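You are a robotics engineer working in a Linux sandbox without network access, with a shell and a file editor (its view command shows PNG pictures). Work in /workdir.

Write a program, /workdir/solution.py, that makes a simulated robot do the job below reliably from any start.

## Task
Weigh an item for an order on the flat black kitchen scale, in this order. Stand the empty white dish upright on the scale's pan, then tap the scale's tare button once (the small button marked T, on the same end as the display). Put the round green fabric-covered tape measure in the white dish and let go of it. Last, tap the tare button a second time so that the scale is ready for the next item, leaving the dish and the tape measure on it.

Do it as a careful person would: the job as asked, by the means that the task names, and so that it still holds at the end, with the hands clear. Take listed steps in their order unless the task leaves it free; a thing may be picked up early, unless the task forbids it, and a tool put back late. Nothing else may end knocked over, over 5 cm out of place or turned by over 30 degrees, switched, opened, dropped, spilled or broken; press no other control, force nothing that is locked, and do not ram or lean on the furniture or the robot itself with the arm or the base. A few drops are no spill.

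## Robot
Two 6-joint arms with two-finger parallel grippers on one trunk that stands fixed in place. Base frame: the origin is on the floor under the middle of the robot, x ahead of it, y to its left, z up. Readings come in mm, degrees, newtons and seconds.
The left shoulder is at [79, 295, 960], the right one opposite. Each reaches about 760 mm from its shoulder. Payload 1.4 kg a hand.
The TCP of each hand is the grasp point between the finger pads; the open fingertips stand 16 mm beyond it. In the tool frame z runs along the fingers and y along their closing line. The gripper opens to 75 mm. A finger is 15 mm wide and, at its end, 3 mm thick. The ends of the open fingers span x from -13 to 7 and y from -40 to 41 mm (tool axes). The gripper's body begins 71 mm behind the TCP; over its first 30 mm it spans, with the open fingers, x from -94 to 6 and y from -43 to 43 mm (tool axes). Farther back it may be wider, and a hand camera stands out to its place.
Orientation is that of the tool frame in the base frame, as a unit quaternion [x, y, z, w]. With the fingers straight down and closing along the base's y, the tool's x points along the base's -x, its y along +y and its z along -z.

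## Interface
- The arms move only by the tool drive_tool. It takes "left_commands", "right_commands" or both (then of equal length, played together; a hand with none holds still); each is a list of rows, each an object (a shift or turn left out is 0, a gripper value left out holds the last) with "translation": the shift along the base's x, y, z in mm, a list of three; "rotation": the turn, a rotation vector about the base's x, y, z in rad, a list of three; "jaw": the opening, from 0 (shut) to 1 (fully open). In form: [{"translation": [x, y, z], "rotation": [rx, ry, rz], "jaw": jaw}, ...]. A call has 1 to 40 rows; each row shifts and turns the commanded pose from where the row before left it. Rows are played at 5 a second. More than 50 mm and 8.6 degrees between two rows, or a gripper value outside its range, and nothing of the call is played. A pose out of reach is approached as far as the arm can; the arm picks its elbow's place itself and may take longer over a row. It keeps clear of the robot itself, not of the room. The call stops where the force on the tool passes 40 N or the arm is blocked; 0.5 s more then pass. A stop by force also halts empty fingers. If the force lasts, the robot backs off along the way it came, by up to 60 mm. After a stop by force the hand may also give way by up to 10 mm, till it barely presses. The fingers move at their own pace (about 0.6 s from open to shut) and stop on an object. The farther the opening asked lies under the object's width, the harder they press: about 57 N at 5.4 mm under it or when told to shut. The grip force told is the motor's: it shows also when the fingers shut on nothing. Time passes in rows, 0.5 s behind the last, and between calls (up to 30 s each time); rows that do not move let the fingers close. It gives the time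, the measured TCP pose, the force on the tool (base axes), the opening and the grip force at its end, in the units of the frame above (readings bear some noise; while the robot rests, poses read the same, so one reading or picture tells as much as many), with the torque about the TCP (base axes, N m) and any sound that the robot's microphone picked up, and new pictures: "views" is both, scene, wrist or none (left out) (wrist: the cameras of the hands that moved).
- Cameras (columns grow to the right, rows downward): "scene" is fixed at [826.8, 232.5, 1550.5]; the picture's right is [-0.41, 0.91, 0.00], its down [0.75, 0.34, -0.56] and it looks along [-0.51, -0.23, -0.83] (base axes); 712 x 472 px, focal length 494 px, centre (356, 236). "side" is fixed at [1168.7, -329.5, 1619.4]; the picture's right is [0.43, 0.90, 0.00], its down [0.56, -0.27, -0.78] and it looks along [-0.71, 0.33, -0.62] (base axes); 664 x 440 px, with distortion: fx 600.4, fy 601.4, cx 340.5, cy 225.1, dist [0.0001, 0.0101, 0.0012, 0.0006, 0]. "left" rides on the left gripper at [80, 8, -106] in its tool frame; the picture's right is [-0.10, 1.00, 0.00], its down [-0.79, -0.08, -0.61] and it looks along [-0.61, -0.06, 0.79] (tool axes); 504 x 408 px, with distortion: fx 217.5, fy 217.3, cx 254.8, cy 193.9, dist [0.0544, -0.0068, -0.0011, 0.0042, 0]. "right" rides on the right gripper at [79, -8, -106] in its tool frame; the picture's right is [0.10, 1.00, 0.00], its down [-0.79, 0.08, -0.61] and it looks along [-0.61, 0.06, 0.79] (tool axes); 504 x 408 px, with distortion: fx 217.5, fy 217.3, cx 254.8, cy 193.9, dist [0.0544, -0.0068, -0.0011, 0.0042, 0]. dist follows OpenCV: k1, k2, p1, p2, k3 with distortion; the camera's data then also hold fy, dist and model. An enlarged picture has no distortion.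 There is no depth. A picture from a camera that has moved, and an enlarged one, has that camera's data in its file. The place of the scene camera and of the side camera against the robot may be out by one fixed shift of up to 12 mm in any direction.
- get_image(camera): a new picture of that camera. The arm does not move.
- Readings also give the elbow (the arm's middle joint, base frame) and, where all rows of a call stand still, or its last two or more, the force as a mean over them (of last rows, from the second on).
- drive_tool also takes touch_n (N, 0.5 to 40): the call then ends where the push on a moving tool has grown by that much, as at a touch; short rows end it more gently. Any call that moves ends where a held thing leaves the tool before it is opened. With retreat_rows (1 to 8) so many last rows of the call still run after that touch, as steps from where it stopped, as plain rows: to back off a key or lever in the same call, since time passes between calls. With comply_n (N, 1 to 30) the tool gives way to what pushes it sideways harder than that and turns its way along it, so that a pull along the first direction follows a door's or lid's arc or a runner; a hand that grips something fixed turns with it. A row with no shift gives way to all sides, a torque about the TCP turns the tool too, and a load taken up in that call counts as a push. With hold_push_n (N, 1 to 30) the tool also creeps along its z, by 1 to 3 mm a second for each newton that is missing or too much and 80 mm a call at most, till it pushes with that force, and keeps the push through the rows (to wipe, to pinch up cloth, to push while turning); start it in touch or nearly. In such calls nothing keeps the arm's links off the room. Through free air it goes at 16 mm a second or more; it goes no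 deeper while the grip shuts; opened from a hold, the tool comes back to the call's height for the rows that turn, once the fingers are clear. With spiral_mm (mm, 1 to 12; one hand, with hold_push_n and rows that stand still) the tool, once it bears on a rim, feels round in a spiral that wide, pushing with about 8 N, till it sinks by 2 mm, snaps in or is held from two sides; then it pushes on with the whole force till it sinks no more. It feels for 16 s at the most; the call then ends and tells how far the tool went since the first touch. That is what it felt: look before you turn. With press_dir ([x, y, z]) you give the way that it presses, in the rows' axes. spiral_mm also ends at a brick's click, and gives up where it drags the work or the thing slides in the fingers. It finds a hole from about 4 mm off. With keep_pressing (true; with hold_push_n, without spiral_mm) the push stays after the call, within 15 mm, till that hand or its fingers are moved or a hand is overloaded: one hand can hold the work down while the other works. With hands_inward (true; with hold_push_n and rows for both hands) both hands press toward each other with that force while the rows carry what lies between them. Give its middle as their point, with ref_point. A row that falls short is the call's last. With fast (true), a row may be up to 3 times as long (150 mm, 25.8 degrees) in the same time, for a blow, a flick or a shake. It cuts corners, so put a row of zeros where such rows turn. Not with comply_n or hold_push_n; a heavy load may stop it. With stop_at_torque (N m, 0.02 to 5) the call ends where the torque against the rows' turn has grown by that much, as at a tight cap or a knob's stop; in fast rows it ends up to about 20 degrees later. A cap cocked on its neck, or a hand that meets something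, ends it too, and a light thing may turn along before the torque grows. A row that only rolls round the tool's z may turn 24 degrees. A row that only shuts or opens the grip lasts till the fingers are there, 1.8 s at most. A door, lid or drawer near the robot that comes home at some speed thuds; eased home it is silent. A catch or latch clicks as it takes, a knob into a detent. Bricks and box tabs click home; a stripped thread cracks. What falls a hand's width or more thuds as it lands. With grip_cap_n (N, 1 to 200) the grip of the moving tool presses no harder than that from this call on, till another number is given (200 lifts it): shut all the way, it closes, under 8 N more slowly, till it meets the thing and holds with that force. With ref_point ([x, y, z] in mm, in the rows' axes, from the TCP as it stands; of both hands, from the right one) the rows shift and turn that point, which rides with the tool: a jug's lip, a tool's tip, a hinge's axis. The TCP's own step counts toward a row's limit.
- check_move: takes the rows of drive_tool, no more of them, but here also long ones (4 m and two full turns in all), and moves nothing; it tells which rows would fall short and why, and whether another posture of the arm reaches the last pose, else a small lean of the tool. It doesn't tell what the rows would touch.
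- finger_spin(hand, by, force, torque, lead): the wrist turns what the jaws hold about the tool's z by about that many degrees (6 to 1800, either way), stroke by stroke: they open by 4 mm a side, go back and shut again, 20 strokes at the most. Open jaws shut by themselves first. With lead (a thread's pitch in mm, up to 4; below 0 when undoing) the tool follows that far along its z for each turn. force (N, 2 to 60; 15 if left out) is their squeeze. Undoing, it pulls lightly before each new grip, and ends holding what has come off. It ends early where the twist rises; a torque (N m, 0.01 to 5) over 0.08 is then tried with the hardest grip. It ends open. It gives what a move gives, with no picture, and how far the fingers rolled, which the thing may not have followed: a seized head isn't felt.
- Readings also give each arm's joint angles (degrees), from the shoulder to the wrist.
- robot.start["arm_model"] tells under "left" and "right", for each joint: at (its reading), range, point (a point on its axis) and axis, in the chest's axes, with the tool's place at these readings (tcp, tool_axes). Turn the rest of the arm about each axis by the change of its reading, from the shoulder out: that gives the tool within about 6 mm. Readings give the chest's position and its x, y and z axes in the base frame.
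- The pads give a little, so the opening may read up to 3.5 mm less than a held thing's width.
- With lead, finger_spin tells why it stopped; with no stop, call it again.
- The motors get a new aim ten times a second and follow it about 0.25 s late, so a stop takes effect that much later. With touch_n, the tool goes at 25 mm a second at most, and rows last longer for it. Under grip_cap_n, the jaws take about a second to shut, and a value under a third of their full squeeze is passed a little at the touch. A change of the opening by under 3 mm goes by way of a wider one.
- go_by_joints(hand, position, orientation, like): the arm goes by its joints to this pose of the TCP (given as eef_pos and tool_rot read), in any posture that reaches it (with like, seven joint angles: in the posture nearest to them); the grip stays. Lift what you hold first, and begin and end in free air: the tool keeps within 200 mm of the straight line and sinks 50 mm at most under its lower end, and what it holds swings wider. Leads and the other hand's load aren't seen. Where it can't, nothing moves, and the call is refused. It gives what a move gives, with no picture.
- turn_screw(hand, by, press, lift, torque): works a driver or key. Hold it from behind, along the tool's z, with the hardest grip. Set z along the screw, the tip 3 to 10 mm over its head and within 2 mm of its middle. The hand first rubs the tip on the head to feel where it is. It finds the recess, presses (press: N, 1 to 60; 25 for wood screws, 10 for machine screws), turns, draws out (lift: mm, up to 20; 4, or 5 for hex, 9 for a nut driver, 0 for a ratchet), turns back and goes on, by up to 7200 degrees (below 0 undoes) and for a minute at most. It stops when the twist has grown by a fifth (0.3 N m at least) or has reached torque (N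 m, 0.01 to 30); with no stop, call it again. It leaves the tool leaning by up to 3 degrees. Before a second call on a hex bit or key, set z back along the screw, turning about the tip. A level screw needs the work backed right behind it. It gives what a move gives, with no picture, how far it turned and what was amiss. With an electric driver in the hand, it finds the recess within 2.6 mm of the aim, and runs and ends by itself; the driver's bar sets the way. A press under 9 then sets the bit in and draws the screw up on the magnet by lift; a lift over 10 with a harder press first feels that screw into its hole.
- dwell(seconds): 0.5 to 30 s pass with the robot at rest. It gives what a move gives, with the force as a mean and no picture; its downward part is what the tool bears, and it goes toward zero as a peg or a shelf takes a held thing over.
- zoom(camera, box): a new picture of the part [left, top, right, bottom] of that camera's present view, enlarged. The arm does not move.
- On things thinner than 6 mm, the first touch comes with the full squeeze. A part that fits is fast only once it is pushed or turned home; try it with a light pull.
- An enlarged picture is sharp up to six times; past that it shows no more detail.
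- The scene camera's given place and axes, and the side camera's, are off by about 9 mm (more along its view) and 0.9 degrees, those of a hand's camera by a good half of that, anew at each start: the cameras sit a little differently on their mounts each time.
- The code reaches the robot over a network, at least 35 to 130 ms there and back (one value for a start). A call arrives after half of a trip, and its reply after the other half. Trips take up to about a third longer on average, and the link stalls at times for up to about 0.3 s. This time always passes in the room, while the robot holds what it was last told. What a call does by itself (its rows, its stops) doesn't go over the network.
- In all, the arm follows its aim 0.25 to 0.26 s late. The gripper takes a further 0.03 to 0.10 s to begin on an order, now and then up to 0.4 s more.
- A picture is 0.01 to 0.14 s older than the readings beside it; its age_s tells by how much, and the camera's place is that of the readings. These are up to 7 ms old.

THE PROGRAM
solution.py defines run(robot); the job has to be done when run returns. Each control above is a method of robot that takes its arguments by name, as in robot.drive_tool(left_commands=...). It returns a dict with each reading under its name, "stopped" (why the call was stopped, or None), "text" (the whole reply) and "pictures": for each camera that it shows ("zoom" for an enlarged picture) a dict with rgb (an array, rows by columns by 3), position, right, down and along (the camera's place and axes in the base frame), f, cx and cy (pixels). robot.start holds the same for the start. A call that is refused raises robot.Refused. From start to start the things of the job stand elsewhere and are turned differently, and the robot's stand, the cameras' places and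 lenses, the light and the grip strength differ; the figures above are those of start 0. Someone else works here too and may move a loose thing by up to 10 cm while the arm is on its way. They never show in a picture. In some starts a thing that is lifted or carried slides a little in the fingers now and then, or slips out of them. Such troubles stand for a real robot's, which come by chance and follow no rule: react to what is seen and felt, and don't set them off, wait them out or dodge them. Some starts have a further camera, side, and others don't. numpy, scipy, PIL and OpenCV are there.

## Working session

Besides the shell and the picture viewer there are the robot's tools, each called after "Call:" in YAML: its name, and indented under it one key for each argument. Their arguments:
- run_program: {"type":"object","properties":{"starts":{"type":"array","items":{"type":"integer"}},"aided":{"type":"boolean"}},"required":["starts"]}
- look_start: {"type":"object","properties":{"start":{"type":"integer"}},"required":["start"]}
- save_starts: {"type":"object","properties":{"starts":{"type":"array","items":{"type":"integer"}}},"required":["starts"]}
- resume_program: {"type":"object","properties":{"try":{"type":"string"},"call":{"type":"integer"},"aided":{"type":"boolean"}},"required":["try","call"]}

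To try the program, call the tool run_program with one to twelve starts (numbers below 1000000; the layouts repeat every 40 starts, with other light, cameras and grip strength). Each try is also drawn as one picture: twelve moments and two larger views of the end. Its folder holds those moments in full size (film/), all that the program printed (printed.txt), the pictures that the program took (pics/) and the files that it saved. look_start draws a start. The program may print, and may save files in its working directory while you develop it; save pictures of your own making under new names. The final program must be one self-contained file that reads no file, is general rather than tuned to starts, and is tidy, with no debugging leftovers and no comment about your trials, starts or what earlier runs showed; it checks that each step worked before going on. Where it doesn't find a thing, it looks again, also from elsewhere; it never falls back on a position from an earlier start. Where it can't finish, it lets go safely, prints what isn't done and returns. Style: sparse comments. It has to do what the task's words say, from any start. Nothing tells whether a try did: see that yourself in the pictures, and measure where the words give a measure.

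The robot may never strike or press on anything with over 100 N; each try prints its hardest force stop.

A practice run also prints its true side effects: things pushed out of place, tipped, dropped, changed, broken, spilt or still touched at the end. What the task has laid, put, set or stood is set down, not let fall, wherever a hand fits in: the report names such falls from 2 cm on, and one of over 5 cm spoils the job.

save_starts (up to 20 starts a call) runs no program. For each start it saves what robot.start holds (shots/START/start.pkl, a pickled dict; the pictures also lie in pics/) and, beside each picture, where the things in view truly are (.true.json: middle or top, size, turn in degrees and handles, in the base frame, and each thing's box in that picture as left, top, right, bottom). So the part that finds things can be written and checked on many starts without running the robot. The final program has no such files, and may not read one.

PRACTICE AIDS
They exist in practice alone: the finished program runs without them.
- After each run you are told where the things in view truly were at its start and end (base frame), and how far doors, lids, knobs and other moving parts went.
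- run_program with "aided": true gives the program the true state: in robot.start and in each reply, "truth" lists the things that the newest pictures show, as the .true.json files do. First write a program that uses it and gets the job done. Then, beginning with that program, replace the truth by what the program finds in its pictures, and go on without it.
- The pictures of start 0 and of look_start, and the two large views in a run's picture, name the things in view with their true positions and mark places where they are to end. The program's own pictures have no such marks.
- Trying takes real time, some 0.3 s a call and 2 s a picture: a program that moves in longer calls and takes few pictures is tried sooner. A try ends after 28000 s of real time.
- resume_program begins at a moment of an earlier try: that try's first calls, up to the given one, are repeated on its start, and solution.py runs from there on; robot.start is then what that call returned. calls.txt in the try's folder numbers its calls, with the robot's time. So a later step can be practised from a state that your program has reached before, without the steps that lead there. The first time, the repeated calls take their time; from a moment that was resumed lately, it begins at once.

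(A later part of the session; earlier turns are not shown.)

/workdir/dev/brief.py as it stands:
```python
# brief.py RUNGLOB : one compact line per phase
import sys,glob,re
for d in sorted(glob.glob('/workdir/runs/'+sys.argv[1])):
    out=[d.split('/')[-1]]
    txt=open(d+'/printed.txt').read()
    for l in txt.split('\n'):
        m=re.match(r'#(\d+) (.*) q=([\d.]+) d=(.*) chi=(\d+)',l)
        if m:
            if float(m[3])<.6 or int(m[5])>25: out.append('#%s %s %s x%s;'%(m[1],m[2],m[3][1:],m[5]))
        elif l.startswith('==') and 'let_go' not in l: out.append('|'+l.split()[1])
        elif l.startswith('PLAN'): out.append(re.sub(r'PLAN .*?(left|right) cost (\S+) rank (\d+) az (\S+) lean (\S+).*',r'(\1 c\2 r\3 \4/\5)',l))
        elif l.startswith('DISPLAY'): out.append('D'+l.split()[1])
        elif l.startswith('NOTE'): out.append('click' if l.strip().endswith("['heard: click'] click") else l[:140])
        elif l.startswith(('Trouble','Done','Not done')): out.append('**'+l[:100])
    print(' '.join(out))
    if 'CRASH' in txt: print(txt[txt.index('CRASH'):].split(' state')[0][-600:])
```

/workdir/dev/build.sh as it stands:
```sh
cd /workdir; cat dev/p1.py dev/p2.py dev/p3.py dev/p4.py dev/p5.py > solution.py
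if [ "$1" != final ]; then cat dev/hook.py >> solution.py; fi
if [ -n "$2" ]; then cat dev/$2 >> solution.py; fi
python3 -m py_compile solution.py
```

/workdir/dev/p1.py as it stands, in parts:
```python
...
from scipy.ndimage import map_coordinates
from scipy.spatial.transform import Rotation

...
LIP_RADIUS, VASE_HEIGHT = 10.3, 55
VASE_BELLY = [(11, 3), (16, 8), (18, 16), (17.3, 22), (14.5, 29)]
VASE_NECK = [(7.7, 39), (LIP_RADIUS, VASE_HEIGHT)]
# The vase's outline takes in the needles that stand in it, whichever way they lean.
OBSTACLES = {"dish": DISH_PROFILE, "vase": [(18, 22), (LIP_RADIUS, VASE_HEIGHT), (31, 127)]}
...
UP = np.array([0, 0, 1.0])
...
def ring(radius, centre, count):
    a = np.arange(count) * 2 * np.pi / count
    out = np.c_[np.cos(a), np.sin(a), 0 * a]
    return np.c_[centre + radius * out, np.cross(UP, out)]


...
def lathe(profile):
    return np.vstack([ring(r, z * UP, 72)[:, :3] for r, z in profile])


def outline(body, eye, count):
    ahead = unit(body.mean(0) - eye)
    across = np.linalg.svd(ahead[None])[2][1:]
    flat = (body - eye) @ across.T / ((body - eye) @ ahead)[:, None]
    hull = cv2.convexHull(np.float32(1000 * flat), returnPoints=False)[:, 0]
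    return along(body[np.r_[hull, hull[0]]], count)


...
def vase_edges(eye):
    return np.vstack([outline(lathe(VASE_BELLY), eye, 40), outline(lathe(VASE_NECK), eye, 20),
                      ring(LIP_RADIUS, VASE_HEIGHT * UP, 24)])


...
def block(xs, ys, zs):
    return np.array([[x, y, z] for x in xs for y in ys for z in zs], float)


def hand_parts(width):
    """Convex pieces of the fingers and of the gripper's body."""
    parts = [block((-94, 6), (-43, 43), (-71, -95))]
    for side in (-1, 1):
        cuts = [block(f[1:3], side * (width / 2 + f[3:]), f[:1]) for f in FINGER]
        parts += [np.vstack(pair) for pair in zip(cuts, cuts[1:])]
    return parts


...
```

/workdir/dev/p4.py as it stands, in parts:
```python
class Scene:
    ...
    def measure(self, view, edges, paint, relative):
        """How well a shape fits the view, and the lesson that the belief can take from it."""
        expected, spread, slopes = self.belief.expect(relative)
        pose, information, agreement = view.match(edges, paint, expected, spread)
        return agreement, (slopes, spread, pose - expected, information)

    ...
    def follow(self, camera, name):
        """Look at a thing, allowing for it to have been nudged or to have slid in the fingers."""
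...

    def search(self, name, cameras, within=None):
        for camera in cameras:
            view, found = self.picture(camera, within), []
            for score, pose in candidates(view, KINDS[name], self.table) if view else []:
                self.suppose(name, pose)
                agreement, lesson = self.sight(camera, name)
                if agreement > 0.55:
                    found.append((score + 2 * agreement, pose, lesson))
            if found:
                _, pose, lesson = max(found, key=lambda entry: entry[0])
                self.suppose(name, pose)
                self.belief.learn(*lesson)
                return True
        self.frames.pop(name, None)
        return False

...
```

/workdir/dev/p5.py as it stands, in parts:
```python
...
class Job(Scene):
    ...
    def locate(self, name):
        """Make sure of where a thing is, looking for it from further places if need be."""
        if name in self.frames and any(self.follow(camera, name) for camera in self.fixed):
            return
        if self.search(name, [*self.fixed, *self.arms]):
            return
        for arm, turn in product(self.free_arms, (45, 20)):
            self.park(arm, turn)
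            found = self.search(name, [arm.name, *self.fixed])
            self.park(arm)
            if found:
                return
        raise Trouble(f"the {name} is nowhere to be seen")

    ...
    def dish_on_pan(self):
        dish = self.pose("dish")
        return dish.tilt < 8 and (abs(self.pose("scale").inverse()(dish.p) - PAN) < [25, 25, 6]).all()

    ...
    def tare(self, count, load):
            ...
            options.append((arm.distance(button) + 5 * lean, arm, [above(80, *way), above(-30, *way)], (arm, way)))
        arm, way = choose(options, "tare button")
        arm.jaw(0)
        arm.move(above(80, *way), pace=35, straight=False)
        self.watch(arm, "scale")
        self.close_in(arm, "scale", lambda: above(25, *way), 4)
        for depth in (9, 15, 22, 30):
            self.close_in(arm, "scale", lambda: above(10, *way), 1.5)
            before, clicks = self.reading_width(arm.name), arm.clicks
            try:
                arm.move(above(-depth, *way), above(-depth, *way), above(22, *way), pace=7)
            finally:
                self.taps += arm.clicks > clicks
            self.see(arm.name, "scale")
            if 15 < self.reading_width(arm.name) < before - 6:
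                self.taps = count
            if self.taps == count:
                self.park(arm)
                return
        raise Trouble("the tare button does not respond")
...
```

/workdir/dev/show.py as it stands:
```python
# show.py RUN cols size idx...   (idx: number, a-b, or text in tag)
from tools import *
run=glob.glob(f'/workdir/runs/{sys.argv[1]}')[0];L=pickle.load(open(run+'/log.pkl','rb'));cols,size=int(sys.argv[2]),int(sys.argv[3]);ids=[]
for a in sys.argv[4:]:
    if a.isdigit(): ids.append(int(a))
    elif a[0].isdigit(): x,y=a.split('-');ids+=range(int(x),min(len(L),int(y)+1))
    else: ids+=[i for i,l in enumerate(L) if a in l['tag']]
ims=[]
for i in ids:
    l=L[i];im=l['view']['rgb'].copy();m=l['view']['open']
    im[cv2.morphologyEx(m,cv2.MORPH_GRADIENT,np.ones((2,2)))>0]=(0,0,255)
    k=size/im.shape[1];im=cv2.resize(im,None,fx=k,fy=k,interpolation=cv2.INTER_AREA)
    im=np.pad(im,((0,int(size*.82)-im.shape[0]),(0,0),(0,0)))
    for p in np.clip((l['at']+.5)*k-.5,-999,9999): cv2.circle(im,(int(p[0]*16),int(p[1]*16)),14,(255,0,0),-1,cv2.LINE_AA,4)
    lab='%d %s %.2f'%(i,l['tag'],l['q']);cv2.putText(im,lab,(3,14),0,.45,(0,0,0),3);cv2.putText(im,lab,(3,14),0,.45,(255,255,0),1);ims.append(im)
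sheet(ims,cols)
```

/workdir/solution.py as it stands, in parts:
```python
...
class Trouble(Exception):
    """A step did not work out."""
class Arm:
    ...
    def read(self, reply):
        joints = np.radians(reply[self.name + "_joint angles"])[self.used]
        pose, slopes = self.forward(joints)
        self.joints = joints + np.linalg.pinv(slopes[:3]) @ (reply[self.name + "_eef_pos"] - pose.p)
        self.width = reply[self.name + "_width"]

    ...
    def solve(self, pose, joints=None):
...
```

Call:
run_program:
  starts: [0,1,7]
  aided: true

```text
start 0: the program ran to its end; ended at 88 s after 98 calls; force stops 0; side effects: none; picture: runs/007_start0/film.png
truly, at the start (base frame, mm): glazed bead dish middle [348.0, 176.0, 772.0], turned 33.0 degrees; kitchen scale pan top [479.0, -15.0, 778.0], turned -45.0 degrees; kitchen scale tare button middle [445.0, -128.0, 779.0], slid to -0.0 (shut 0.0, open 2.0); fabric covered tape measure middle [614.0, 167.0, 790.0], turned -105.0 degrees; resin pendant middle [387.0, 324.0, 763.0], turned -15.0 degrees; resin pendant middle [363.0, 366.0, 763.0], turned -40.0 degrees; kitchen scale middle [467.0, -28.0, 769.0], turned -45.0 degrees; resin pendant middle [321.0, 390.0, 763.0], turned -65.0 degrees; round nose pliers handle middle [486.0, 304.0, 764.0], turned to -0.0 degrees (shut 0.0, open 13.0); round nose pliers middle [510.0, 316.0, 764.0], turned -37.0 degrees; spinner switch middle [507.0, 400.0, 802.0], turned to -20.0 degrees (shut -20.0, open 20.0); silver bangle middle [276.0, 467.0, 763.0], turned -45.0 degrees; small glue tube middle [559.0, 157.0, 771.0], turned -4.0 degrees; long beading needle middle [592.0, 118.0, 826.0], turned -108.0 degrees; long beading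 needle middle [593.0, 117.0, 827.0], turned -107.0 degrees; glue tube cap middle [557.0, 120.0, 770.0], turned -4.0 degrees
truly, at the end (base frame, mm): glazed bead dish middle [480.0, -14.0, 790.0], turned 37.0 degrees; kitchen scale pan top [479.0, -15.0, 778.0], turned -45.0 degrees; kitchen scale tare button middle [445.0, -128.0, 779.0], slid to -0.0 (shut 0.0, open 2.0); fabric covered tape measure middle [614.0, 167.0, 790.0], turned -105.0 degrees; resin pendant middle [387.0, 324.0, 763.0], turned -15.0 degrees; resin pendant middle [363.0, 366.0, 763.0], turned -40.0 degrees; resin pendant middle [321.0, 390.0, 763.0], turned -65.0 degrees; round nose pliers handle middle [486.0, 304.0, 764.0], turned to -0.0 degrees (shut 0.0, open 13.0); round nose pliers middle [510.0, 316.0, 764.0], turned -37.0 degrees; spinner switch middle [507.0, 400.0, 802.0], turned to -20.0 degrees (shut -20.0, open 20.0); small glue tube middle [559.0, 157.0, 771.0], turned -4.0 degrees; silver bangle middle [276.0, 467.0, 763.0], turned -45.0 degrees; long beading needle middle [591.0, 117.0, 826.0], turned -108.0 degrees; long beading needle middle [592.0, 118.0, 826.0], turned -108.0 degrees; long beading needle middle [593.0, 117.0, 827.0], turned -107.0 degrees; long beading needle middle [596.0, 118.0, 827.0], turned -108.0 degrees
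truly, parts that move: kitchen scale tare button slides from 0 (shut) to 2 (open) mm: -0 at the start, -0 to -0 on the way, -0 at the end; round nose pliers handle turns from 0 (shut) to 13 (open) degrees: -0 at the start, -0 to -0 on the way, -0 at the end; spinner switch turns from -20 (shut) to 20 (open) degrees: -20 at the start, -20 to -20 on the way, -20 at the end; spinner turntable turns from 0 (shut) to 360 (open) degrees: 0 at the start, 0 to 0 on the way, 0 at the end; curing lamp start button slides from 0 (shut) to 2 (open) mm: -0 at the start, -0 to -0 on the way, -0 at the end; tool drawer slides from 0 (shut) to 320 (open) mm: 0 at the start, 0 to 0 on the way, 0 at the end; tape measure rewind button slides from 0 (shut) to 1 (open) mm: -0 at the start, -0 to -0 on the way, -0 at the end

start 1: the program ran to its end; ended at 66 s after 80 calls; force stops 0; side effects: none; picture: runs/007_start1/film.png
truly, at the start (base frame, mm): glazed bead dish middle [276.0, 85.0, 772.0], turned 99.0 degrees; kitchen scale pan top [444.0, -51.0, 778.0], turned -45.0 degrees; kitchen scale tare button middle [409.0, -163.0, 779.0], slid to -0.0 (shut 0.0, open 2.0); fabric covered tape measure middle [579.0, 132.0, 790.0], turned -105.0 degrees; resin pendant middle [351.0, 289.0, 763.0], turned -15.0 degrees; kitchen scale middle [431.0, -63.0, 769.0], turned -45.0 degrees; resin pendant middle [327.0, 331.0, 763.0], turned -40.0 degrees; round nose pliers handle middle [450.0, 268.0, 764.0], turned to -0.0 degrees (shut 0.0, open 13.0); resin pendant middle [286.0, 355.0, 763.0], turned -65.0 degrees; round nose pliers middle [475.0, 280.0, 764.0], turned -37.0 degrees; small glue tube middle [524.0, 122.0, 771.0], turned -4.0 degrees;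 glue tube cap middle [521.0, 84.0, 770.0], turned -4.0 degrees; spinner switch middle [472.0, 365.0, 802.0], turned to -20.0 degrees (shut -20.0, open 20.0); small glue tube middle [539.0, 130.0, 769.0], turned -3.0 degrees; glue tube cap middle [537.0, 92.0, 770.0], turned -3.0 degrees; tape measure rewind button middle [579.0, 132.0, 802.0], slid to -0.0 (shut 0.0, open 1.0)
truly, at the end (base frame, mm): glazed bead dish middle [444.0, -52.0, 790.0], turned 97.0 degrees; kitchen scale pan top [444.0, -51.0, 778.0], turned -45.0 degrees; kitchen scale tare button middle [409.0, -163.0, 779.0], slid to -0.0 (shut 0.0, open 2.0); fabric covered tape measure middle [579.0, 132.0, 790.0], turned -105.0 degrees; resin pendant middle [351.0, 289.0, 763.0], turned -15.0 degrees; resin pendant middle [327.0, 331.0, 763.0], turned -40.0 degrees; round nose pliers handle middle [450.0, 268.0, 764.0], turned to -0.0 degrees (shut 0.0, open 13.0); resin pendant middle [286.0, 355.0, 763.0], turned -65.0 degrees; round nose pliers middle [475.0, 280.0, 764.0], turned -37.0 degrees; spinner switch middle [472.0, 365.0, 802.0], turned to -20.0 degrees (shut -20.0, open 20.0); small glue tube middle [524.0, 122.0, 771.0], turned -4.0 degrees; long beading needle middle [556.0, 82.0, 826.0], turned -108.0 degrees; long beading needle middle [557.0, 82.0, 826.0], turned -108.0 degrees; long beading needle middle [558.0, 82.0, 827.0], turned -107.0 degrees; small glue tube middle [539.0, 130.0, 769.0], turned -3.0 degrees; long beading needle middle [561.0, 83.0, 827.0], turned -108.0 degrees
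truly, parts that move: kitchen scale tare button slides from 0 (shut) to 2 (open) mm: -0 at the start, -0 to -0 on the way, -0 at the end; round nose pliers handle turns from 0 (shut) to 13 (open) degrees: -0 at the start, -0 to -0 on the way, -0 at the end; spinner switch turns from -20 (shut) to 20 (open) degrees: -20 at the start, -20 to -20 on the way, -20 at the end; tape measure rewind button slides from 0 (shut) to 1 (open) mm: -0 at the start, -0 to -0 on the way, -0 at the end; spinner turntable turns from 0 (shut) to 360 (open) degrees: 0 at the start, 0 to 0 on the way, 0 at the end; curing lamp start button slides from 0 (shut) to 2 (open) mm: -0 at the start, -0 to -0 on the way, -0 at the end; tool drawer slides from 0 (shut) to 320 (open) mm: 0 at the start, 0 to 0 on the way, 0 at the end

start 7: the program ran to its end; ended at 74 s after 84 calls; force stops 0; side effects: none; picture: runs/007_start7/film.png
truly, at the start (base frame, mm): glazed bead dish middle [339.0, 95.0, 772.0], turned -11.0 degrees; kitchen scale pan top [550.0, -16.0, 778.0], turned -45.0 degrees; kitchen scale tare button middle [515.0, -128.0, 779.0], slid to -0.0 (shut 0.0, open 2.0); fabric covered tape measure middle [685.0, 167.0, 790.0], turned -105.0 degrees; resin pendant middle [458.0, 324.0, 763.0], turned -15.0 degrees; kitchen scale middle [537.0, -28.0, 769.0], turned -45.0 degrees; resin pendant middle [433.0, 366.0, 763.0], turned -40.0 degrees; resin pendant middle [392.0, 390.0, 763.0], turned -65.0 degrees; tool drawer middle [367.0, 254.0, 641.0], slid to 0.0 (shut 0.0, open 320.0); round nose pliers handle middle [557.0, 303.0, 764.0], turned to -0.0 degrees (shut 0.0, open 13.0); silver bangle middle [346.0, 467.0, 763.0], turned -45.0 degrees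; brass ring middle [279.0, 484.0, 762.0], turned -45.0 degrees; round nose pliers middle [581.0, 316.0, 764.0], turned -37.0 degrees; small glue tube middle [630.0, 157.0, 771.0], turned -4.0 degrees; glue tube cap middle [627.0, 120.0, 770.0], turned -4.0 degrees; long beading needle middle [664.0, 117.0, 827.0], turned -107.0 degrees
truly, at the end (base frame, mm): glazed bead dish middle [548.0, -17.0, 790.0], turned -10.0 degrees; kitchen scale pan top [550.0, -16.0, 778.0], turned -45.0 degrees; kitchen scale tare button middle [515.0, -128.0, 779.0], slid to -0.0 (shut 0.0, open 2.0); fabric covered tape measure middle [685.0, 167.0, 790.0], turned -105.0 degrees; resin pendant middle [458.0, 324.0, 763.0], turned -15.0 degrees; resin pendant middle [433.0, 366.0, 763.0], turned -40.0 degrees; resin pendant middle [392.0, 390.0, 763.0], turned -65.0 degrees; silver bangle middle [346.0, 467.0, 763.0], turned -45.0 degrees; round nose pliers handle middle [557.0, 303.0, 764.0], turned to -0.0 degrees (shut 0.0, open 13.0); brass ring middle [279.0, 484.0, 762.0], turned -45.0 degrees; round nose pliers middle [581.0, 316.0, 764.0], turned -37.0 degrees; tool drawer middle [367.0, 254.0, 641.0], slid to 0.0 (shut 0.0, open 320.0); spinner switch middle [578.0, 400.0, 802.0], turned to -20.0 degrees (shut -20.0, open 20.0); small glue tube middle [630.0, 157.0, 771.0], turned -4.0 degrees; glue tube cap middle [627.0, 120.0, 770.0], turned -4.0 degrees; measuring jug middle [226.0, 587.0, 832.0], turned 140.0 degrees
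truly, parts that move: kitchen scale tare button slides from 0 (shut) to 2 (open) mm: -0 at the start, -0 to -0 on the way, -0 at the end; tool drawer slides from 0 (shut) to 320 (open) mm: 0 at the start, 0 to 0 on the way, 0 at the end; round nose pliers handle turns from 0 (shut) to 13 (open) degrees: -0 at the start, -0 to -0 on the way, -0 at the end; spinner switch turns from -20 (shut) to 20 (open) degrees: -20 at the start, -20 to -20 on the way, -20 at the end; curing lamp start button slides from 0 (shut) to 2 (open) mm: -0 at the start, -0 to -0 on the way, -0 at the end
```

```bash
cd /workdir/dev; python3 brief.py '007*'; grep -h "TRUE dish\|CAND\|check" ../runs/007_start0/printed.txt | cut -c1-200
```

```text
007_start0 #4 scene dish .26 x1; |take_dish (left c534.3 r0 -24/15) |put_dish (left c0.0 r0 -23/16) |tare (right c478.9 r0 24/10) D40.5 click D30.0 #22 scene dish .04 x5; #23 scene dish .91 x59; |take_dish (right c508.5 r0 32/15) |put_dish (right c0.0 r0 33/16) |take_tape #37 left tape .57 x2;
ine 920, in take_tape
    arm.move(grasp(80, 70, *plan()), pace=35, straight=False)
                            ~~~~^^
  File "solution.py", line 908, in plan
    room = min(self.clearance(pose, fingers, OBSTACLES) for pose in poses)
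  File "solution.py", line 908, in <genexpr>
    room = min(self.clearance(pose, fingers, OBSTACLES) for pose in poses)
               ~~~~~~~~~~~~~~^^^^^^^^^^^^^^^^^^^^^^^^^^
  File "solution.py", line 714, in clearance
    aside = cdist(camera[:, :2], self.bulk).min(1, initial=999)
            ^^^^^
NameError: name 'cdist' is not defined. Did you mean: 'disc'?


007_start1 |take_dish (right c447.6 r0 61/15) #5 right scale .25 x6; |put_dish (right c0.0 r0 62/16) |tare (right c412.9 r0 21/10) D40.5 click D29.0 |take_tape
ine 920, in take_tape
    arm.move(grasp(80, 70, *plan()), pace=35, straight=False)
                            ~~~~^^
  File "solution.py", line 908, in plan
    room = min(self.clearance(pose, fingers, OBSTACLES) for pose in poses)
  File "solution.py", line 908, in <genexpr>
    room = min(self.clearance(pose, fingers, OBSTACLES) for pose in poses)
               ~~~~~~~~~~~~~~^^^^^^^^^^^^^^^^^^^^^^^^^^
  File "solution.py", line 714, in clearance
    aside = cdist(camera[:, :2], self.bulk).min(1, initial=999)
            ^^^^^
NameError: name 'cdist' is not defined. Did you mean: 'disc'?


007_start7 #4 scene dish .21 x3; |take_dish (right c569.8 r0 54/15) #5 right scale .23 x6; #7 right dish .11 x7; #8 right dish .08 x2; **Trouble: the dish is not where it was |recover #10 scene dish .13 x3; #11 scene dish .13 x2; |take_dish (right c571.9 r0 50/15) #14 right dish .78 x38; |put_dish (right c0.0 r0 46/17) |tare (right c537.1 r0 21/10) D40.5 click D28.5 |take_tape #32 left scale .59 x1; #34 scene vase .52 x0;
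ine 920, in take_tape
    arm.move(grasp(80, 70, *plan()), pace=35, straight=False)
                            ~~~~^^
  File "solution.py", line 908, in plan
    room = min(self.clearance(pose, fingers, OBSTACLES) for pose in poses)
  File "solution.py", line 908, in <genexpr>
    room = min(self.clearance(pose, fingers, OBSTACLES) for pose in poses)
               ~~~~~~~~~~~~~~^^^^^^^^^^^^^^^^^^^^^^^^^^
  File "solution.py", line 714, in clearance
    aside = cdist(camera[:, :2], self.bulk).min(1, initial=999)
            ^^^^^
NameError: name 'cdist' is not defined. Did you mean: 'disc'?


  TRUE dish [348 176 772] 0 33.0
CAND scale_map ['0.87 [473 -33]']
CAND dish_map ['0.64 [356 171]', '0.45 [296 453]']
   check ['every row is in reach']
  TRUE dish [349 176 773] 1 34.0
  TRUE dish [347 176 806] 2 34.0
   check ['every row is in reach']
  TRUE dish [484 -14 802] 2 34.0
  TRUE dish [478 -17 796] 2 35.0
  TRUE dish [479 -17 791] 1 35.0
  TRUE dish [479 -17 790] 0 35.0
   check ['every row is in reach']
  TRUE dish [433 -59 790] 0 35.0
   check ['every row is in reach']
  TRUE dish [432 -58 791] 1 37.0
  TRUE dish [427 -61 803] 2 36.0
   check ['every row is in reach']
  TRUE dish [474 -16 805] 2 36.0
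  TRUE dish [475 -16 795] 1 37.0
  TRUE dish [476 -15 794] 1 37.0
  TRUE dish [477 -14 796] 1 37.0
  TRUE dish [478 -14 796] 1 37.0
  TRUE dish [480 -14 791] 0 37.0
  TRUE dish [480 -14 790] 0 37.0
CAND tape_map ['0.92 [617 165]']
CAND vase_map ['0.84 [602 107]']
```

```bash
cd /workdir/dev; grep -B7 -A1 "TRUE dish .433" ../runs/007_start0/printed.txt | cut -c1-110; echo; grep -A22 "^#7 " ../runs/007_start7/printed.txt | grep -v "check\|^ c"| cut -c1-110;  grep -B2 -A9 "^#14 " ../runs/007_start7/printed.txt | cut -c1-110; grep state ../runs/007_start7/printed.txt;  python3 show.py 007_start7 4 400 5 6 12 13 14 15 34 35
```

```text
PLAN tare button right cost 478.9 rank 0 az 24 lean 10 [[24.0, 10.0]] t=0.0
 c41 t=42 right rows=1 w=0.0 g=44 F=[2 0 1]
 c42 t=44 right rows=7 w=0.0 g=44 F=[-1 -1 1]
   move right [454 -125 877] err [-0.2 1.9 0.2] q [24 38 76 56 90 0]
#17 right scale q=0.95 d=[5 -6 -6 -1 2 -4] chi=5
   -> scale [469.3 -28.5 779.0] tilt 0 table 761.0
 c44 t=46 right rows=6 w=0.0 g=44 F=[2 0 1]
  TRUE dish [433 -59 790] 0 35.0
   move right [449 -128 822] err [0.5 0.3 0.9] q [25 41 85 44 91 -4]

#7 right dish q=0.11 d=[9 2 -2 -0 1 1] chi=7
#8 right dish q=0.08 d=[8 2 2 -0 0 0] chi=2
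Trouble: the dish is not where it was
== recover call 19
   move right [300 45 889] err [-1.4 -0.5 -1.0] q [49 23 100 43 87 85]
   move right [340 -300 974] err [1.3 -0.9 1.4] q [0 -3 108 60 89 1]
#9 scene scale q=0.93 d=[-0 0 0 0 0 -0] chi=0
   -> scale [539.5 -28.4 781.5] tilt 0 table 763.5
#10 scene dish q=0.13 d=[-11 -8 8 -0 0 -0] chi=3
#11 scene dish q=0.13 d=[-12 -9 9 0 0 -0] chi=2
#12 side dish q=0.91 d=[-50 78 -40 -1 -1 -1] chi=21
   -> dish [370.3 70.7 762.9] tilt 0 table 762.9
== take_dish call 25
PLAN dish right cost 571.9 rank 0 az 50 lean 15 [[50.0, 15.0, -90.0]] t=0.0
   move right [329 25 864] err [-1.2 -0.1 -0.6] q [45 25 103 37 87 83]
#13 right scale q=0.84 d=[2 -0 -1 -0 1 -1] chi=1
   -> scale [544.5 -32.8 780.6] tilt 0 table 762.6
#14 right dish q=0.78 d=[-10 43 32 0 -0 -0] chi=38
#13 right scale q=0.84 d=[2 -0 -1 -0 1 -1] chi=1
   -> scale [544.5 -32.8 780.6] tilt 0 table 762.6
#14 right dish q=0.78 d=[-10 43 32 0 -0 -0] chi=38
   -> dish [402.4 35.9 760.8] tilt 0 table 760.8
 c31 t=31 right rows=9 w=21.8 g=0 F=[-3 -2 1]
   move right [370 -0 814] err [0.4 -1.1 -1.3] q [37 33 103 29 85 75]
#15 right dish q=0.89 d=[-1 1 1 0 -1 0] chi=1
   -> dish [403.0 35.7 760.7] tilt 0 table 760.7
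 c33 t=32 right rows=3 w=21.8 g=0 F=[-5 -3 2]
   move right [375 6 785] err [-0.4 0.5 -0.4] q [37 38 102 25 85 75]
#16 right dish q=0.74 d=[1 -2 -1 -0 -0 -0] chi=2
   -> dish [402.4 36.9 760.6] tilt 0 table 760.6
 state {'left joints': '[-0.4 -0.5 0.4 1.5 0.3 2.1]', 'right joints': '[-0.3 0.0 0.1 0.1 1.4 2.5]', 'left': '[-0.5 -2.5 -4.1 -0.1 -0.0 0.1]', 'right': '[-3.3 1.5 6.4 -0.4 0.0 0.2]'}
```

View /workdir/tmp/a.png

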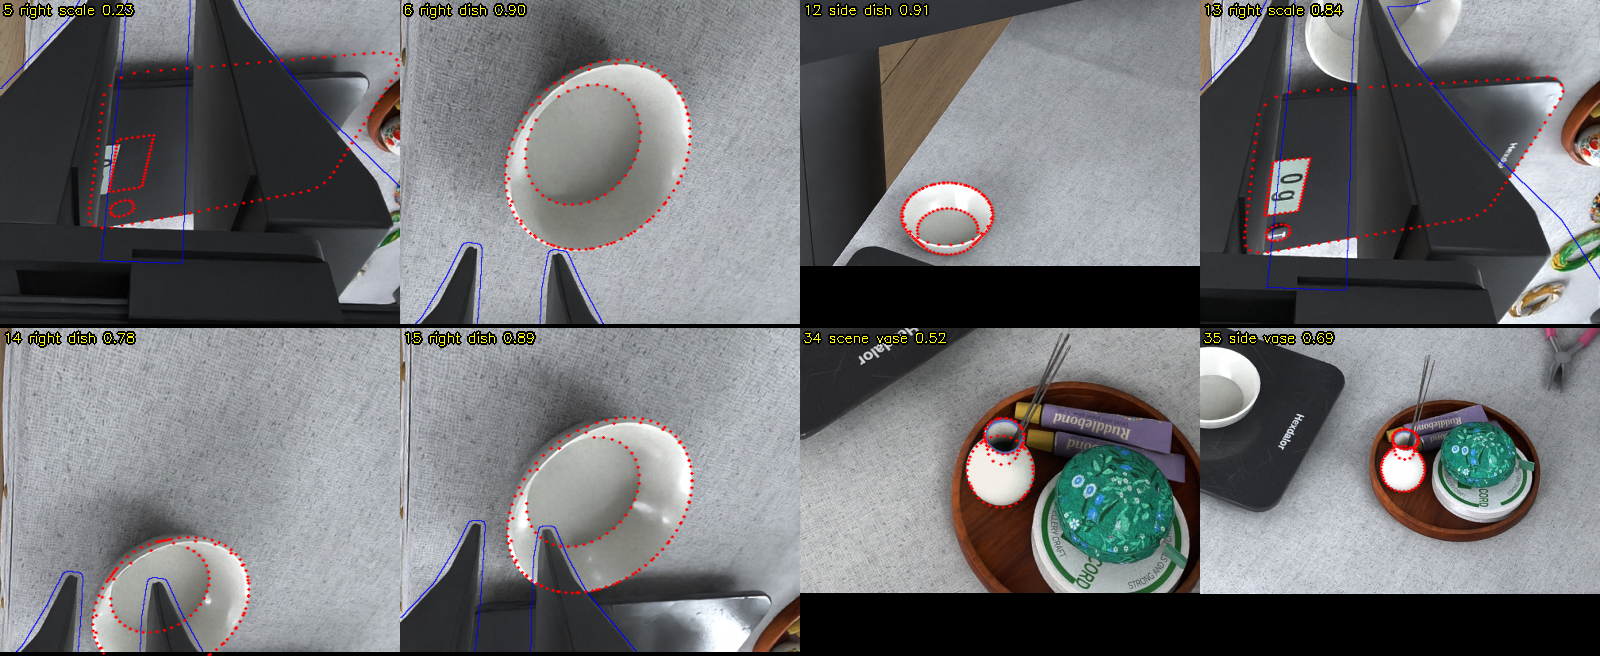

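```bash
cd /workdir/dev; python3 - <<'E'
s=open('p1.py').read()
s=s.replace('from scipy.spatial.transform','from scipy.spatial.distance import cdist\nfrom scipy.spatial.transform')
s=s.replace('''    return np.vstack([outline(lathe(VASE_BELLY), eye, 40), outline(lathe(VASE_NECK), eye, 20),
                      ring(LIP_RADIUS, VASE_HEIGHT * UP, 24)])''','''    return np.vstack([outline(lathe(VASE_BELLY), eye, 40), ring(LIP_RADIUS, VASE_HEIGHT * UP, 24)])''')
s=s.replace('''VASE_NECK = [(7.7, 39), (LIP_RADIUS, VASE_HEIGHT)]\n''','')
s=s.replace("block((-94, 6), (-43, 43), (-71, -95))","block((-94, 6), (-50, 50), (-64, -95))")
open('p1.py','w').write(s)
s=open('p4.py').read()
s=s.replace('''        return agreement, (slopes, spread, pose - expected, information)''','''        change = pose - expected
        plausible = change @ np.linalg.solve(spread, change) < 40 and np.linalg.norm(change[:3]) < 50
        return agreement * plausible, (slopes, spread, change, information)''')
s=s.replace('''    def search(self''','''    def confirm(self, name, *cameras):
        return name in self.frames and any(self.follow(camera, name) for camera in (*cameras, *self.fixed))

    def search(self''')
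open('p4.py','w').write(s)
s=open('p5.py').read()
s=s.replace('''        if name in self.frames and any(self.follow(camera, name) for camera in self.fixed):
            return
        if self.search(name, [*self.fixed, *self.arms]):''','''        if self.confirm(name) or self.search(name, [*self.fixed, *self.arms]):''')
s=s.replace('''arm.clicks
            try:''','''arm.clicks
            if not (self.confirm("dish", arm.name) and self.dish_on_pan()):
                raise Trouble("the dish has left the pan")
            try:''')
open('p5.py','w').write(s)
E
sh build.sh; cd ..; python3 -m pyflakes solution.py 2>&1 | head -3; grep -h "== take_tape" runs/007_start*/printed.txt
```

```text
python3.13: No module named pyflakes
== take_tape call 89
== take_tape call 71
== take_tape call 73
```

Call:
run_program:
  starts: [0,7]
  aided: true

```text
start 0: the program ran to its end; ended at 375 s after 824 calls; force stops 0; side effects: none; picture: runs/008_start0/film.png
truly, at the start (base frame, mm): glazed bead dish middle [348.0, 176.0, 772.0], turned 33.0 degrees; kitchen scale pan top [479.0, -15.0, 778.0], turned -45.0 degrees; kitchen scale tare button middle [445.0, -128.0, 779.0], slid to -0.0 (shut 0.0, open 2.0); fabric covered tape measure middle [614.0, 167.0, 790.0], turned -105.0 degrees; resin pendant middle [387.0, 324.0, 763.0], turned -15.0 degrees; resin pendant middle [363.0, 366.0, 763.0], turned -40.0 degrees; kitchen scale middle [467.0, -28.0, 769.0], turned -45.0 degrees; resin pendant middle [321.0, 390.0, 763.0], turned -65.0 degrees; round nose pliers handle middle [486.0, 304.0, 764.0], turned to -0.0 degrees (shut 0.0, open 13.0); round nose pliers middle [510.0, 316.0, 764.0], turned -37.0 degrees; spinner switch middle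 [507.0, 400.0, 802.0], turned to -20.0 degrees (shut -20.0, open 20.0); silver bangle middle [276.0, 467.0, 763.0], turned -45.0 degrees; small glue tube middle [559.0, 157.0, 771.0], turned -4.0 degrees; long beading needle middle [592.0, 118.0, 826.0], turned -108.0 degrees; long beading needle middle [593.0, 117.0, 827.0], turned -107.0 degrees; glue tube cap middle [557.0, 120.0, 770.0], turned -4.0 degrees
truly, at the end (base frame, mm): glazed bead dish middle [477.0, -16.0, 790.0], turned 33.0 degrees; kitchen scale pan top [479.0, -15.0, 778.0], turned -45.0 degrees; kitchen scale tare button middle [445.0, -128.0, 779.0], slid to -0.0 (shut 0.0, open 2.0); fabric covered tape measure middle [476.0, -16.0, 798.0], turned -170.0 degrees; resin pendant middle [403.0, 324.0, 763.0], turned -13.0 degrees; resin pendant middle [363.0, 366.0, 763.0], turned -40.0 degrees; resin pendant middle [321.0, 390.0, 763.0], turned -65.0 degrees; round nose pliers handle middle [486.0, 304.0, 764.0], turned to -0.0 degrees (shut 0.0, open 13.0); spinner switch middle [507.0, 400.0, 802.0], turned to -20.0 degrees (shut -20.0, open 20.0); round nose pliers middle [510.0, 316.0, 764.0], turned -37.0 degrees; silver bangle middle [276.0, 467.0, 763.0], turned -45.0 degrees; clear spinner bowl middle [558.0, 446.0, 822.0], turned -45.0 degrees; brass ring middle [208.0, 484.0, 762.0], turned -45.0 degrees; spinner turntable middle [558.0, 446.0, 801.0], turned to 0.0 degrees (shut 0.0, open 360.0); electric bead spinner middle [549.0, 436.0, 778.0], turned -45.0 degrees; small glue tube middle [550.0, 156.0, 772.0], turned 7.0 degrees
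truly, parts that move: kitchen scale tare button slides from 0 (shut) to 2 (open) mm: -0 at the start, -0 to -0 on the way, -0 at the end; round nose pliers handle turns from 0 (shut) to 13 (open) degrees: -0 at the start, -0 to -0 on the way, -0 at the end; spinner switch turns from -20 (shut) to 20 (open) degrees: -20 at the start, -20 to -20 on the way, -20 at the end; spinner turntable turns from 0 (shut) to 360 (open) degrees: 0 at the start, 0 to 0 on the way, 0 at the end; curing lamp start button slides from 0 (shut) to 2 (open) mm: -0 at the start, -0 to -0 on the way, -0 at the end; tool drawer slides from 0 (shut) to 320 (open) mm: 0 at the start, 0 to 0 on the way, 0 at the end; tape measure rewind button slides from 0 (shut) to 1 (open) mm: -0 at the start, -0 to -0 on the way, -0 at the end; tape measure pull tab slides from 0 (shut) to 1500 (open) mm: 0 at the start, 0 to 0.3 on the way, 0.3 at the end

start 7: the program ran to its end; ended at 275 s after 421 calls; force stops 0; side effects: none; picture: runs/008_start7/film.png
truly, at the start (base frame, mm): glazed bead dish middle [339.0, 95.0, 772.0], turned -11.0 degrees; kitchen scale pan top [550.0, -16.0, 778.0], turned -45.0 degrees; kitchen scale tare button middle [515.0, -128.0, 779.0], slid to -0.0 (shut 0.0, open 2.0); fabric covered tape measure middle [685.0, 167.0, 790.0], turned -105.0 degrees; resin pendant middle [458.0, 324.0, 763.0], turned -15.0 degrees; kitchen scale middle [537.0, -28.0, 769.0], turned -45.0 degrees; resin pendant middle [433.0, 366.0, 763.0], turned -40.0 degrees; resin pendant middle [392.0, 390.0, 763.0], turned -65.0 degrees; tool drawer middle [367.0, 254.0, 641.0], slid to 0.0 (shut 0.0, open 320.0); round nose pliers handle middle [557.0, 303.0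, 764.0], turned to -0.0 degrees (shut 0.0, open 13.0); silver bangle middle [346.0, 467.0, 763.0], turned -45.0 degrees; brass ring middle [279.0, 484.0, 762.0], turned -45.0 degrees; round nose pliers middle [581.0, 316.0, 764.0], turned -37.0 degrees; small glue tube middle [630.0, 157.0, 771.0], turned -4.0 degrees; glue tube cap middle [627.0, 120.0, 770.0], turned -4.0 degrees; long beading needle middle [664.0, 117.0, 827.0], turned -107.0 degrees
truly, at the end (base frame, mm): glazed bead dish middle [547.0, -16.0, 790.0], turned -15.0 degrees; kitchen scale pan top [550.0, -16.0, 778.0], turned -45.0 degrees; kitchen scale tare button middle [515.0, -128.0, 779.0], slid to -0.0 (shut 0.0, open 2.0); fabric covered tape measure middle [548.0, -17.0, 796.0], turned -142.0 degrees; resin pendant middle [392.0, 390.0, 763.0], turned -65.0 degrees; resin pendant middle [433.0, 366.0, 763.0], turned -40.0 degrees; resin pendant middle [458.0, 324.0, 763.0], turned -15.0 degrees; silver bangle middle [346.0, 467.0, 763.0], turned -45.0 degrees; brass ring middle [279.0, 484.0, 762.0], turned -45.0 degrees; round nose pliers handle middle [557.0, 303.0, 764.0], turned to -0.0 degrees (shut 0.0, open 13.0); spinner switch middle [578.0, 400.0, 802.0], turned to -20.0 degrees (shut -20.0, open 20.0); round nose pliers middle [581.0, 316.0, 764.0], turned -37.0 degrees; measuring jug middle [226.0, 587.0, 832.0], turned 140.0 degrees; tool drawer middle [367.0, 254.0, 641.0], slid to 0.0 (shut 0.0, open 320.0); curing lamp start button middle [544.0, 551.0, 827.0], slid to -0.0 (shut 0.0, open 2.0); clear spinner bowl middle [629.0, 445.0, 822.0], turned -45.0 degrees
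truly, parts that move: kitchen scale tare button slides from 0 (shut) to 2 (open) mm: -0 at the start, -0 to -0 on the way, -0 at the end; tool drawer slides from 0 (shut) to 320 (open) mm: 0 at the start, 0 to 0 on the way, 0 at the end; round nose pliers handle turns from 0 (shut) to 13 (open) degrees: -0 at the start, -0 to -0 on the way, -0 at the end; spinner switch turns from -20 (shut) to 20 (open) degrees: -20 at the start, -20 to -20 on the way, -20 at the end; curing lamp start button slides from 0 (shut) to 2 (open) mm: -0 at the start, -0 to -0 on the way, -0 at the end; tape measure rewind button slides from 0 (shut) to 1 (open) mm: -0 at the start, -0 to -0 on the way, -0 at the end; tape measure pull tab slides from 0 (shut) to 1500 (open) mm: 0 at the start, 0 to 0.6 on the way, 0.6 at the end
```

```bash
cd /workdir/dev; python3 brief.py '008*'
```

```text
008_start0 #4 scene dish .28 x1; |take_dish (left c534.2 r0 -24/15) |put_dish (left c0.0 r0 -23/16) |tare (right c478.7 r0 24/10) D40.5 click D28.5 |take_tape (left c-11.8 r0 -73/50) #29 left vase .14 x11; (left c-11.8 r0 -73/50) #34 left tape .81 x28; #36 left tape .59 x16; **Trouble: the hand does not get to the tape |recover #39 scene tape .16 x0; #40 scene tape .17 x0; #41 side tape .15 x0; #42 side tape .16 x0; |take_tape #45 scene vase .31 x16; #46 side vase .28 x0; #47 left vase .23 x7; **Trouble: the tape measure is out of reach |recover |take_tape #52 scene vase .22 x12; #53 side vase .28 x0; #54 left vase .20 x10; **Trouble: the tape measure is out of reach |recover #57 scene tape .07 x0; #58 scene tape .05 x0; #59 side tape .09 x17; #60 side tape .62 x37; |take_tape #64 scene vase .14 x13; #65 side vase .31 x0; #66 left vase .17 x8; (left c-12.5 r37 -36/44) (left c-12.5 r37 -36/44) NOTE  ["left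 hand out of reach, approached as far as the arm can: row 1 (row 1: the arm would meet the robot's body; short by 12.0 mm and 1. **Trouble: the left arm was stopped: out of reach |recover |take_tape #73 scene vase .20 x13; #74 side vase .33 x0; #75 left vase .22 x1; (left c-12.5 r37 -36/44) (left c-12.5 r37 -36/44) NOTE  ["left hand out of reach, approached as far as the arm can: row 1 (row 1: the arm would meet the robot's body; short by 12.0 mm and 1. **Trouble: the left arm was stopped: out of reach |recover |take_tape #82 scene vase .16 x15; #83 side vase .30 x0; #84 left vase .16 x0; (left c-12.5 r37 -36/44) (left c-12.5 r37 -36/44) NOTE  ["left hand out of reach, approached as far as the arm can: row 1 (row 1: the arm would meet the robot's body; short by 11.0 mm and 1. **Trouble: the left arm was stopped: out of reach |recover |take_tape #91 scene vase .19 x14; #92 side vase .31 x0; #93 left vase .25 x2; (left c-12.5 r37 -36/44) (left c-12.5 r37 -36/44) |put_tape (left c535.0 r0 -35/42) #100 left dish .26 x24; #102 left dish .59 x1; #104 left dish .56 x1; #106 left tape .50 x4; #107 scene tape .55 x7; |tare #110 scene tape .45 x1; #111 scene tape .53 x1; (right c472.4 r0 24/10) D41.0 click D28.5 #119 scene dish .45 x1; #120 scene dish .42 x0; #121 side dish .33 x1; #122 side dish .33 x0; #123 scene dish .37 x3; #124 scene dish .26 x2; #125 side dish .46 x8; #126 side dish .21 x4; #127 left dish .32 x21; #128 left dish .35 x36; #129 left dish .38 x40; #130 right dish .44 x19; #131 right dish .45 x3; #132 right dish .36 x3; #134 left dish .44 x13; |take_dish (left c591.0 r0 -13/15) #135 left scale .19 x2; #136 left dish .33 x5; #137 left dish .35 x3; **Trouble: the dish is not where it was |recover #139 scene dish .26 x5; #140 scene dish .32 x3; #141 side dish .44 x11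; #142 side dish .39 x3; #143 scene dish .32 x4; #144 scene dish .23 x1; #145 side dish .49 x9; #146 side dish .25 x4; #147 left dish .24 x18; #148 left dish .24 x13; #149 left dish .31 x25; #150 right dish .44 x21; #151 right dish .46 x2; #152 right dish .38 x3; #153 left dish .58 x0; |take_dish (left c589.1 r0 -12/15) #154 left scale .13 x1; #155 left dish .38 x7; #156 left dish .34 x3; **Trouble: the dish is not where it was |recover #158 scene dish .35 x4; #159 scene dish .32 x3; #160 side dish .39 x3; #161 side dish .39 x4; #162 scene dish .35 x4; #163 scene dish .32 x2; #164 side dish .44 x9; #165 side dish .23 x4; #166 left dish .30 x19; #167 left dish .29 x16; #168 left dish .10 x0; #169 right dish .46 x19; #170 right dish .42 x1; #171 right dish .36 x3; #172 left dish .58 x1; |take_dish (left c586.5 r0 -12/15) #173 left scale .12 x1; #174 left dish .32 x10; #175 left dish .48 x7; **Trouble: the dish is not where it was |recover #177 scene dish .33 x7; #178 scene dish .34 x5; #179 side dish .34 x3; #180 side dish .36 x2; #181 scene dish .32 x4; #182 scene dish .24 x1; #183 side dish .37 x2; #184 side dish .16 x4; #185 left dish .18 x19; #186 left dish .31 x25; #187 left dish .23 x18; #188 right dish .35 x1; #189 right dish .44 x22; #190 right dish .51 x1; #191 left dish .58 x0; |take_dish (left c583.8 r0 -12/15) #192 left scale .15 x2; #193 left dish .38 x11; #194 left dish .50 x8; **Trouble: the dish is not where it was |recover #196 scene dish .36 x4; #197 scene dish .35 x3; #198 side dish .48 x11; #199 side dish .47 x10; #200 scene dish .32 x1; #201 scene dish .25 x2; #202 side dish .48 x9; #203 side dish .25 x4; #204 left dish .21 x19; #205 left dish .15 x1; #206 left dish .22 x6; #207 right dish .48 x2; #208 right dish .37 x4; #209 right dish .41 x19; #210 left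 dish .57 x0; |take_dish (left c581.0 r0 -11/15) #211 left scale .11 x2; #212 left dish .37 x8; #213 left dish .44 x7; **Trouble: the dish is not where it was |recover #215 scene dish .33 x6; #216 scene dish .32 x4; #217 side dish .45 x9; #218 side dish .40 x7; #219 scene dish .33 x4; #220 scene dish .29 x2; #221 side dish .41 x2; #222 side dish .11 x4; #223 left dish .38 x20; #224 left dish .27 x6; #225 left dish .50 x10; #226 right dish .41 x19; #227 right dish .48 x0; #228 right dish .37 x3; #229 left dish .59 x1; |take_dish (left c578.7 r0 -11/15) #230 left scale .04 x0; #231 left dish .38 x12; #232 left dish .36 x4; **Trouble: the dish is not where it was |recover #234 scene dish .35 x7; #235 scene dish .32 x7; #236 side dish .38 x5; #237 side dish .43 x8; #238 scene dish .34 x1; #239 scene dish .34 x3; #240 side dish .45 x8; #241 side dish .23 x4; #242 left dish .26 x6; #243 left dish .43 x10; #244 left dish .16 x4; #245 right dish .52 x1; #246 right dish .37 x19; #247 right dish .29 x2; #248 left dish .55 x0; |take_dish (left c575.6 r0 -11/15) #249 left scale .09 x1; #250 left dish .42 x12; #251 left dish .48 x8; **Trouble: the dish is not where it was |recover **Not done: check that dish and tape measure are still on the scale
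008_start7 #4 scene dish .29 x1; |take_dish (right c569.7 r0 54/15) #5 right scale .24 x7; #7 right dish .06 x8; #8 right dish .13 x9; **Trouble: the dish is not where it was |recover #10 scene dish .13 x5; #11 scene dish .88 x40; |take_dish (right c568.0 r0 45/15) |put_dish (right c0.0 r0 43/17) |tare (right c537.4 r0 21/10) D40.5 click D28.5 |take_tape #35 left scale .56 x1; #37 scene vase .56 x0; (left c-7.8 r45 -54/54) #39 left vase .39 x3; (left c-7.7 r49 -54/54) |put_tape (left c627.3 r0 -55/52) #45 left dish .28 x19; #51 left tape .54 x6; #52 scene tape .36 x39; #53 scene tape .40 x4; **Trouble: the tape measure does not lie in the dish |recover #57 scene tape .41 x5; #58 scene tape .56 x4; |take_tape #61 right tape .25 x0; #62 scene vase .55 x0; #63 scene vase .22 x1; (right c5.8 r10 85/52) #65 right tape .46 x16; #66 right tape .46 x11; **Trouble: the tape is not where it was |recover #69 scene tape .40 x3; #70 scene tape .45 x2; #71 side tape .51 x0; |take_tape #73 right tape .39 x14; #74 scene vase .50 x0; (right c5.9 r13 85/54) #76 right tape .50 x19; #77 right vase .30 x8; (right c4.0 r0 -37/47) #78 right tape .41 x12; #79 right tape .35 x10; **Trouble: the tape is not where it was |recover #81 scene dish .28 x20; #82 scene dish .28 x1; #83 side dish .12 x0; #84 side dish .15 x0; #85 scene dish .36 x0; #86 scene dish .22 x3; #87 side dish .42 x1; #88 side dish .20 x2; #89 left dish .11 x1; #90 left dish .16 x2; #91 left dish .16 x2; #92 right dish .14 x4; #93 right dish .16 x16; #94 right dish .23 x11; #95 left dish .51 x4; #96 left dish .34 x12; #97 scene dish .38 x0; #98 scene dish .27 x3; #99 side dish .43 x1; #100 side dish .19 x2; #101 left dish .15 x1; #102 left dish .50 x10; #103 left dish .34 x13; #104 scene dish .34 x0; #105 scene dish .23 x3; #106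 side dish .39 x1; #107 side dish .21 x2; #109 right dish .25 x7; #110 right dish .36 x12; #111 scene dish .32 x1; #112 scene dish .22 x1; #113 side dish .43 x1; #114 side dish .25 x3; #115 right dish .51 x14; #116 right dish .30 x7; #117 right dish .22 x5; #118 scene dish .32 x1; #119 scene dish .24 x2; #120 side dish .43 x2; #121 side dish .27 x2; **Trouble: the dish is nowhere to be seen |recover #123 scene dish .32 x0; #124 scene dish .20 x3; #125 side dish .43 x1; #126 side dish .32 x2; #127 left dish .29 x24; #128 left dish .14 x2; #129 left dish .17 x3; #130 right dish .36 x13; #131 right dish .14 x5; #132 right dish .21 x8; #133 left dish .51 x4; #134 left dish .26 x7; #135 scene dish .34 x1; #136 scene dish .23 x3; #137 side dish .41 x1; #138 side dish .20 x2; #139 left dish .20 x1; #140 left dish .32 x19; #141 left dish .32 x9; #142 scene dish .36 x0; #143 scene dish .20 x3; #144 side dish .31 x2; #145 side dish .32 x2; #147 right dish .23 x6; #148 right dish .12 x5; #149 scene dish .34 x0; #150 scene dish .26 x2; #151 side dish .43 x1; #152 side dish .22 x2; #153 right dish .26 x7; #154 right dish .23 x3; #155 right dish .17 x4; #156 scene dish .38 x1; #157 scene dish .22 x3; #158 side dish .42 x2; #159 side dish .20 x2; **Trouble: the dish is nowhere to be seen |recover #161 scene dish .35 x1; #162 scene dish .20 x2; #163 side dish .41 x1; #164 side dish .36 x2; #165 left dish .31 x20; #166 left dish .25 x7; #167 left dish .16 x2; #168 right dish .12 x3; #169 right dish .35 x10; #170 right dish .18 x5; #171 left dish .54 x4; #172 left dish .29 x10; #173 scene dish .29 x0; #174 scene dish .21 x2; #175 side dish .43 x1; #176 side dish .17 x2; #177 left dish .21 x1; #178 left dish .55 x8; #179 left dish .32 x15; #180 scene dish .32 x0; #181 scene dish .22 x2; #182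 side dish .42 x1; #183 side dish .17 x2; #184 right dish .22 x4; #186 right dish .35 x10; #187 scene dish .37 x0; #188 scene dish .20 x2; #189 side dish .35 x1; #190 side dish .32 x2; #191 right dish .55 x10; #192 right dish .25 x4; #193 right dish .25 x5; #194 scene dish .33 x1; #195 scene dish .20 x2; #196 side dish .40 x1; #197 side dish .26 x3; **Trouble: the dish is nowhere to be seen |recover #199 scene dish .31 x0; #200 scene dish .21 x2; #201 side dish .42 x1; #202 side dish .19 x2; #203 left dish .27 x18; #204 left dish .14 x2; #205 left dish .15 x2; #206 right dish .23 x12; #207 right dish .15 x4; #208 right dish .38 x12; #209 left dish .53 x4; #210 left dish .31 x11; #211 left dish .42 x5; #212 scene dish .38 x0; #213 scene dish .20 x3; #214 side dish .42 x1; #215 side dish .19 x2; #216 left dish .15 x3; #217 left dish .30 x14; #218 left dish .50 x4; #219 scene dish .35 x0; #220 scene dish .21 x3; #221 side dish .43 x1; #222 side dish .19 x2; #224 right dish .18 x3; #225 right dish .12 x2; #226 scene dish .33 x1; #227 scene dish .19 x2; #228 side dish .42 x1; #229 side dish .29 x3; #230 right dish .51 x9; #231 right dish .21 x5; #232 right dish .27 x4; #233 scene dish .33 x0; #234 scene dish .20 x3; #235 side dish .42 x2; #236 side dish .15 x2; **Trouble: the dish is nowhere to be seen |recover **Not done: put the tape measure in the dish; tare a second time; check that dish and tape measure are
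```

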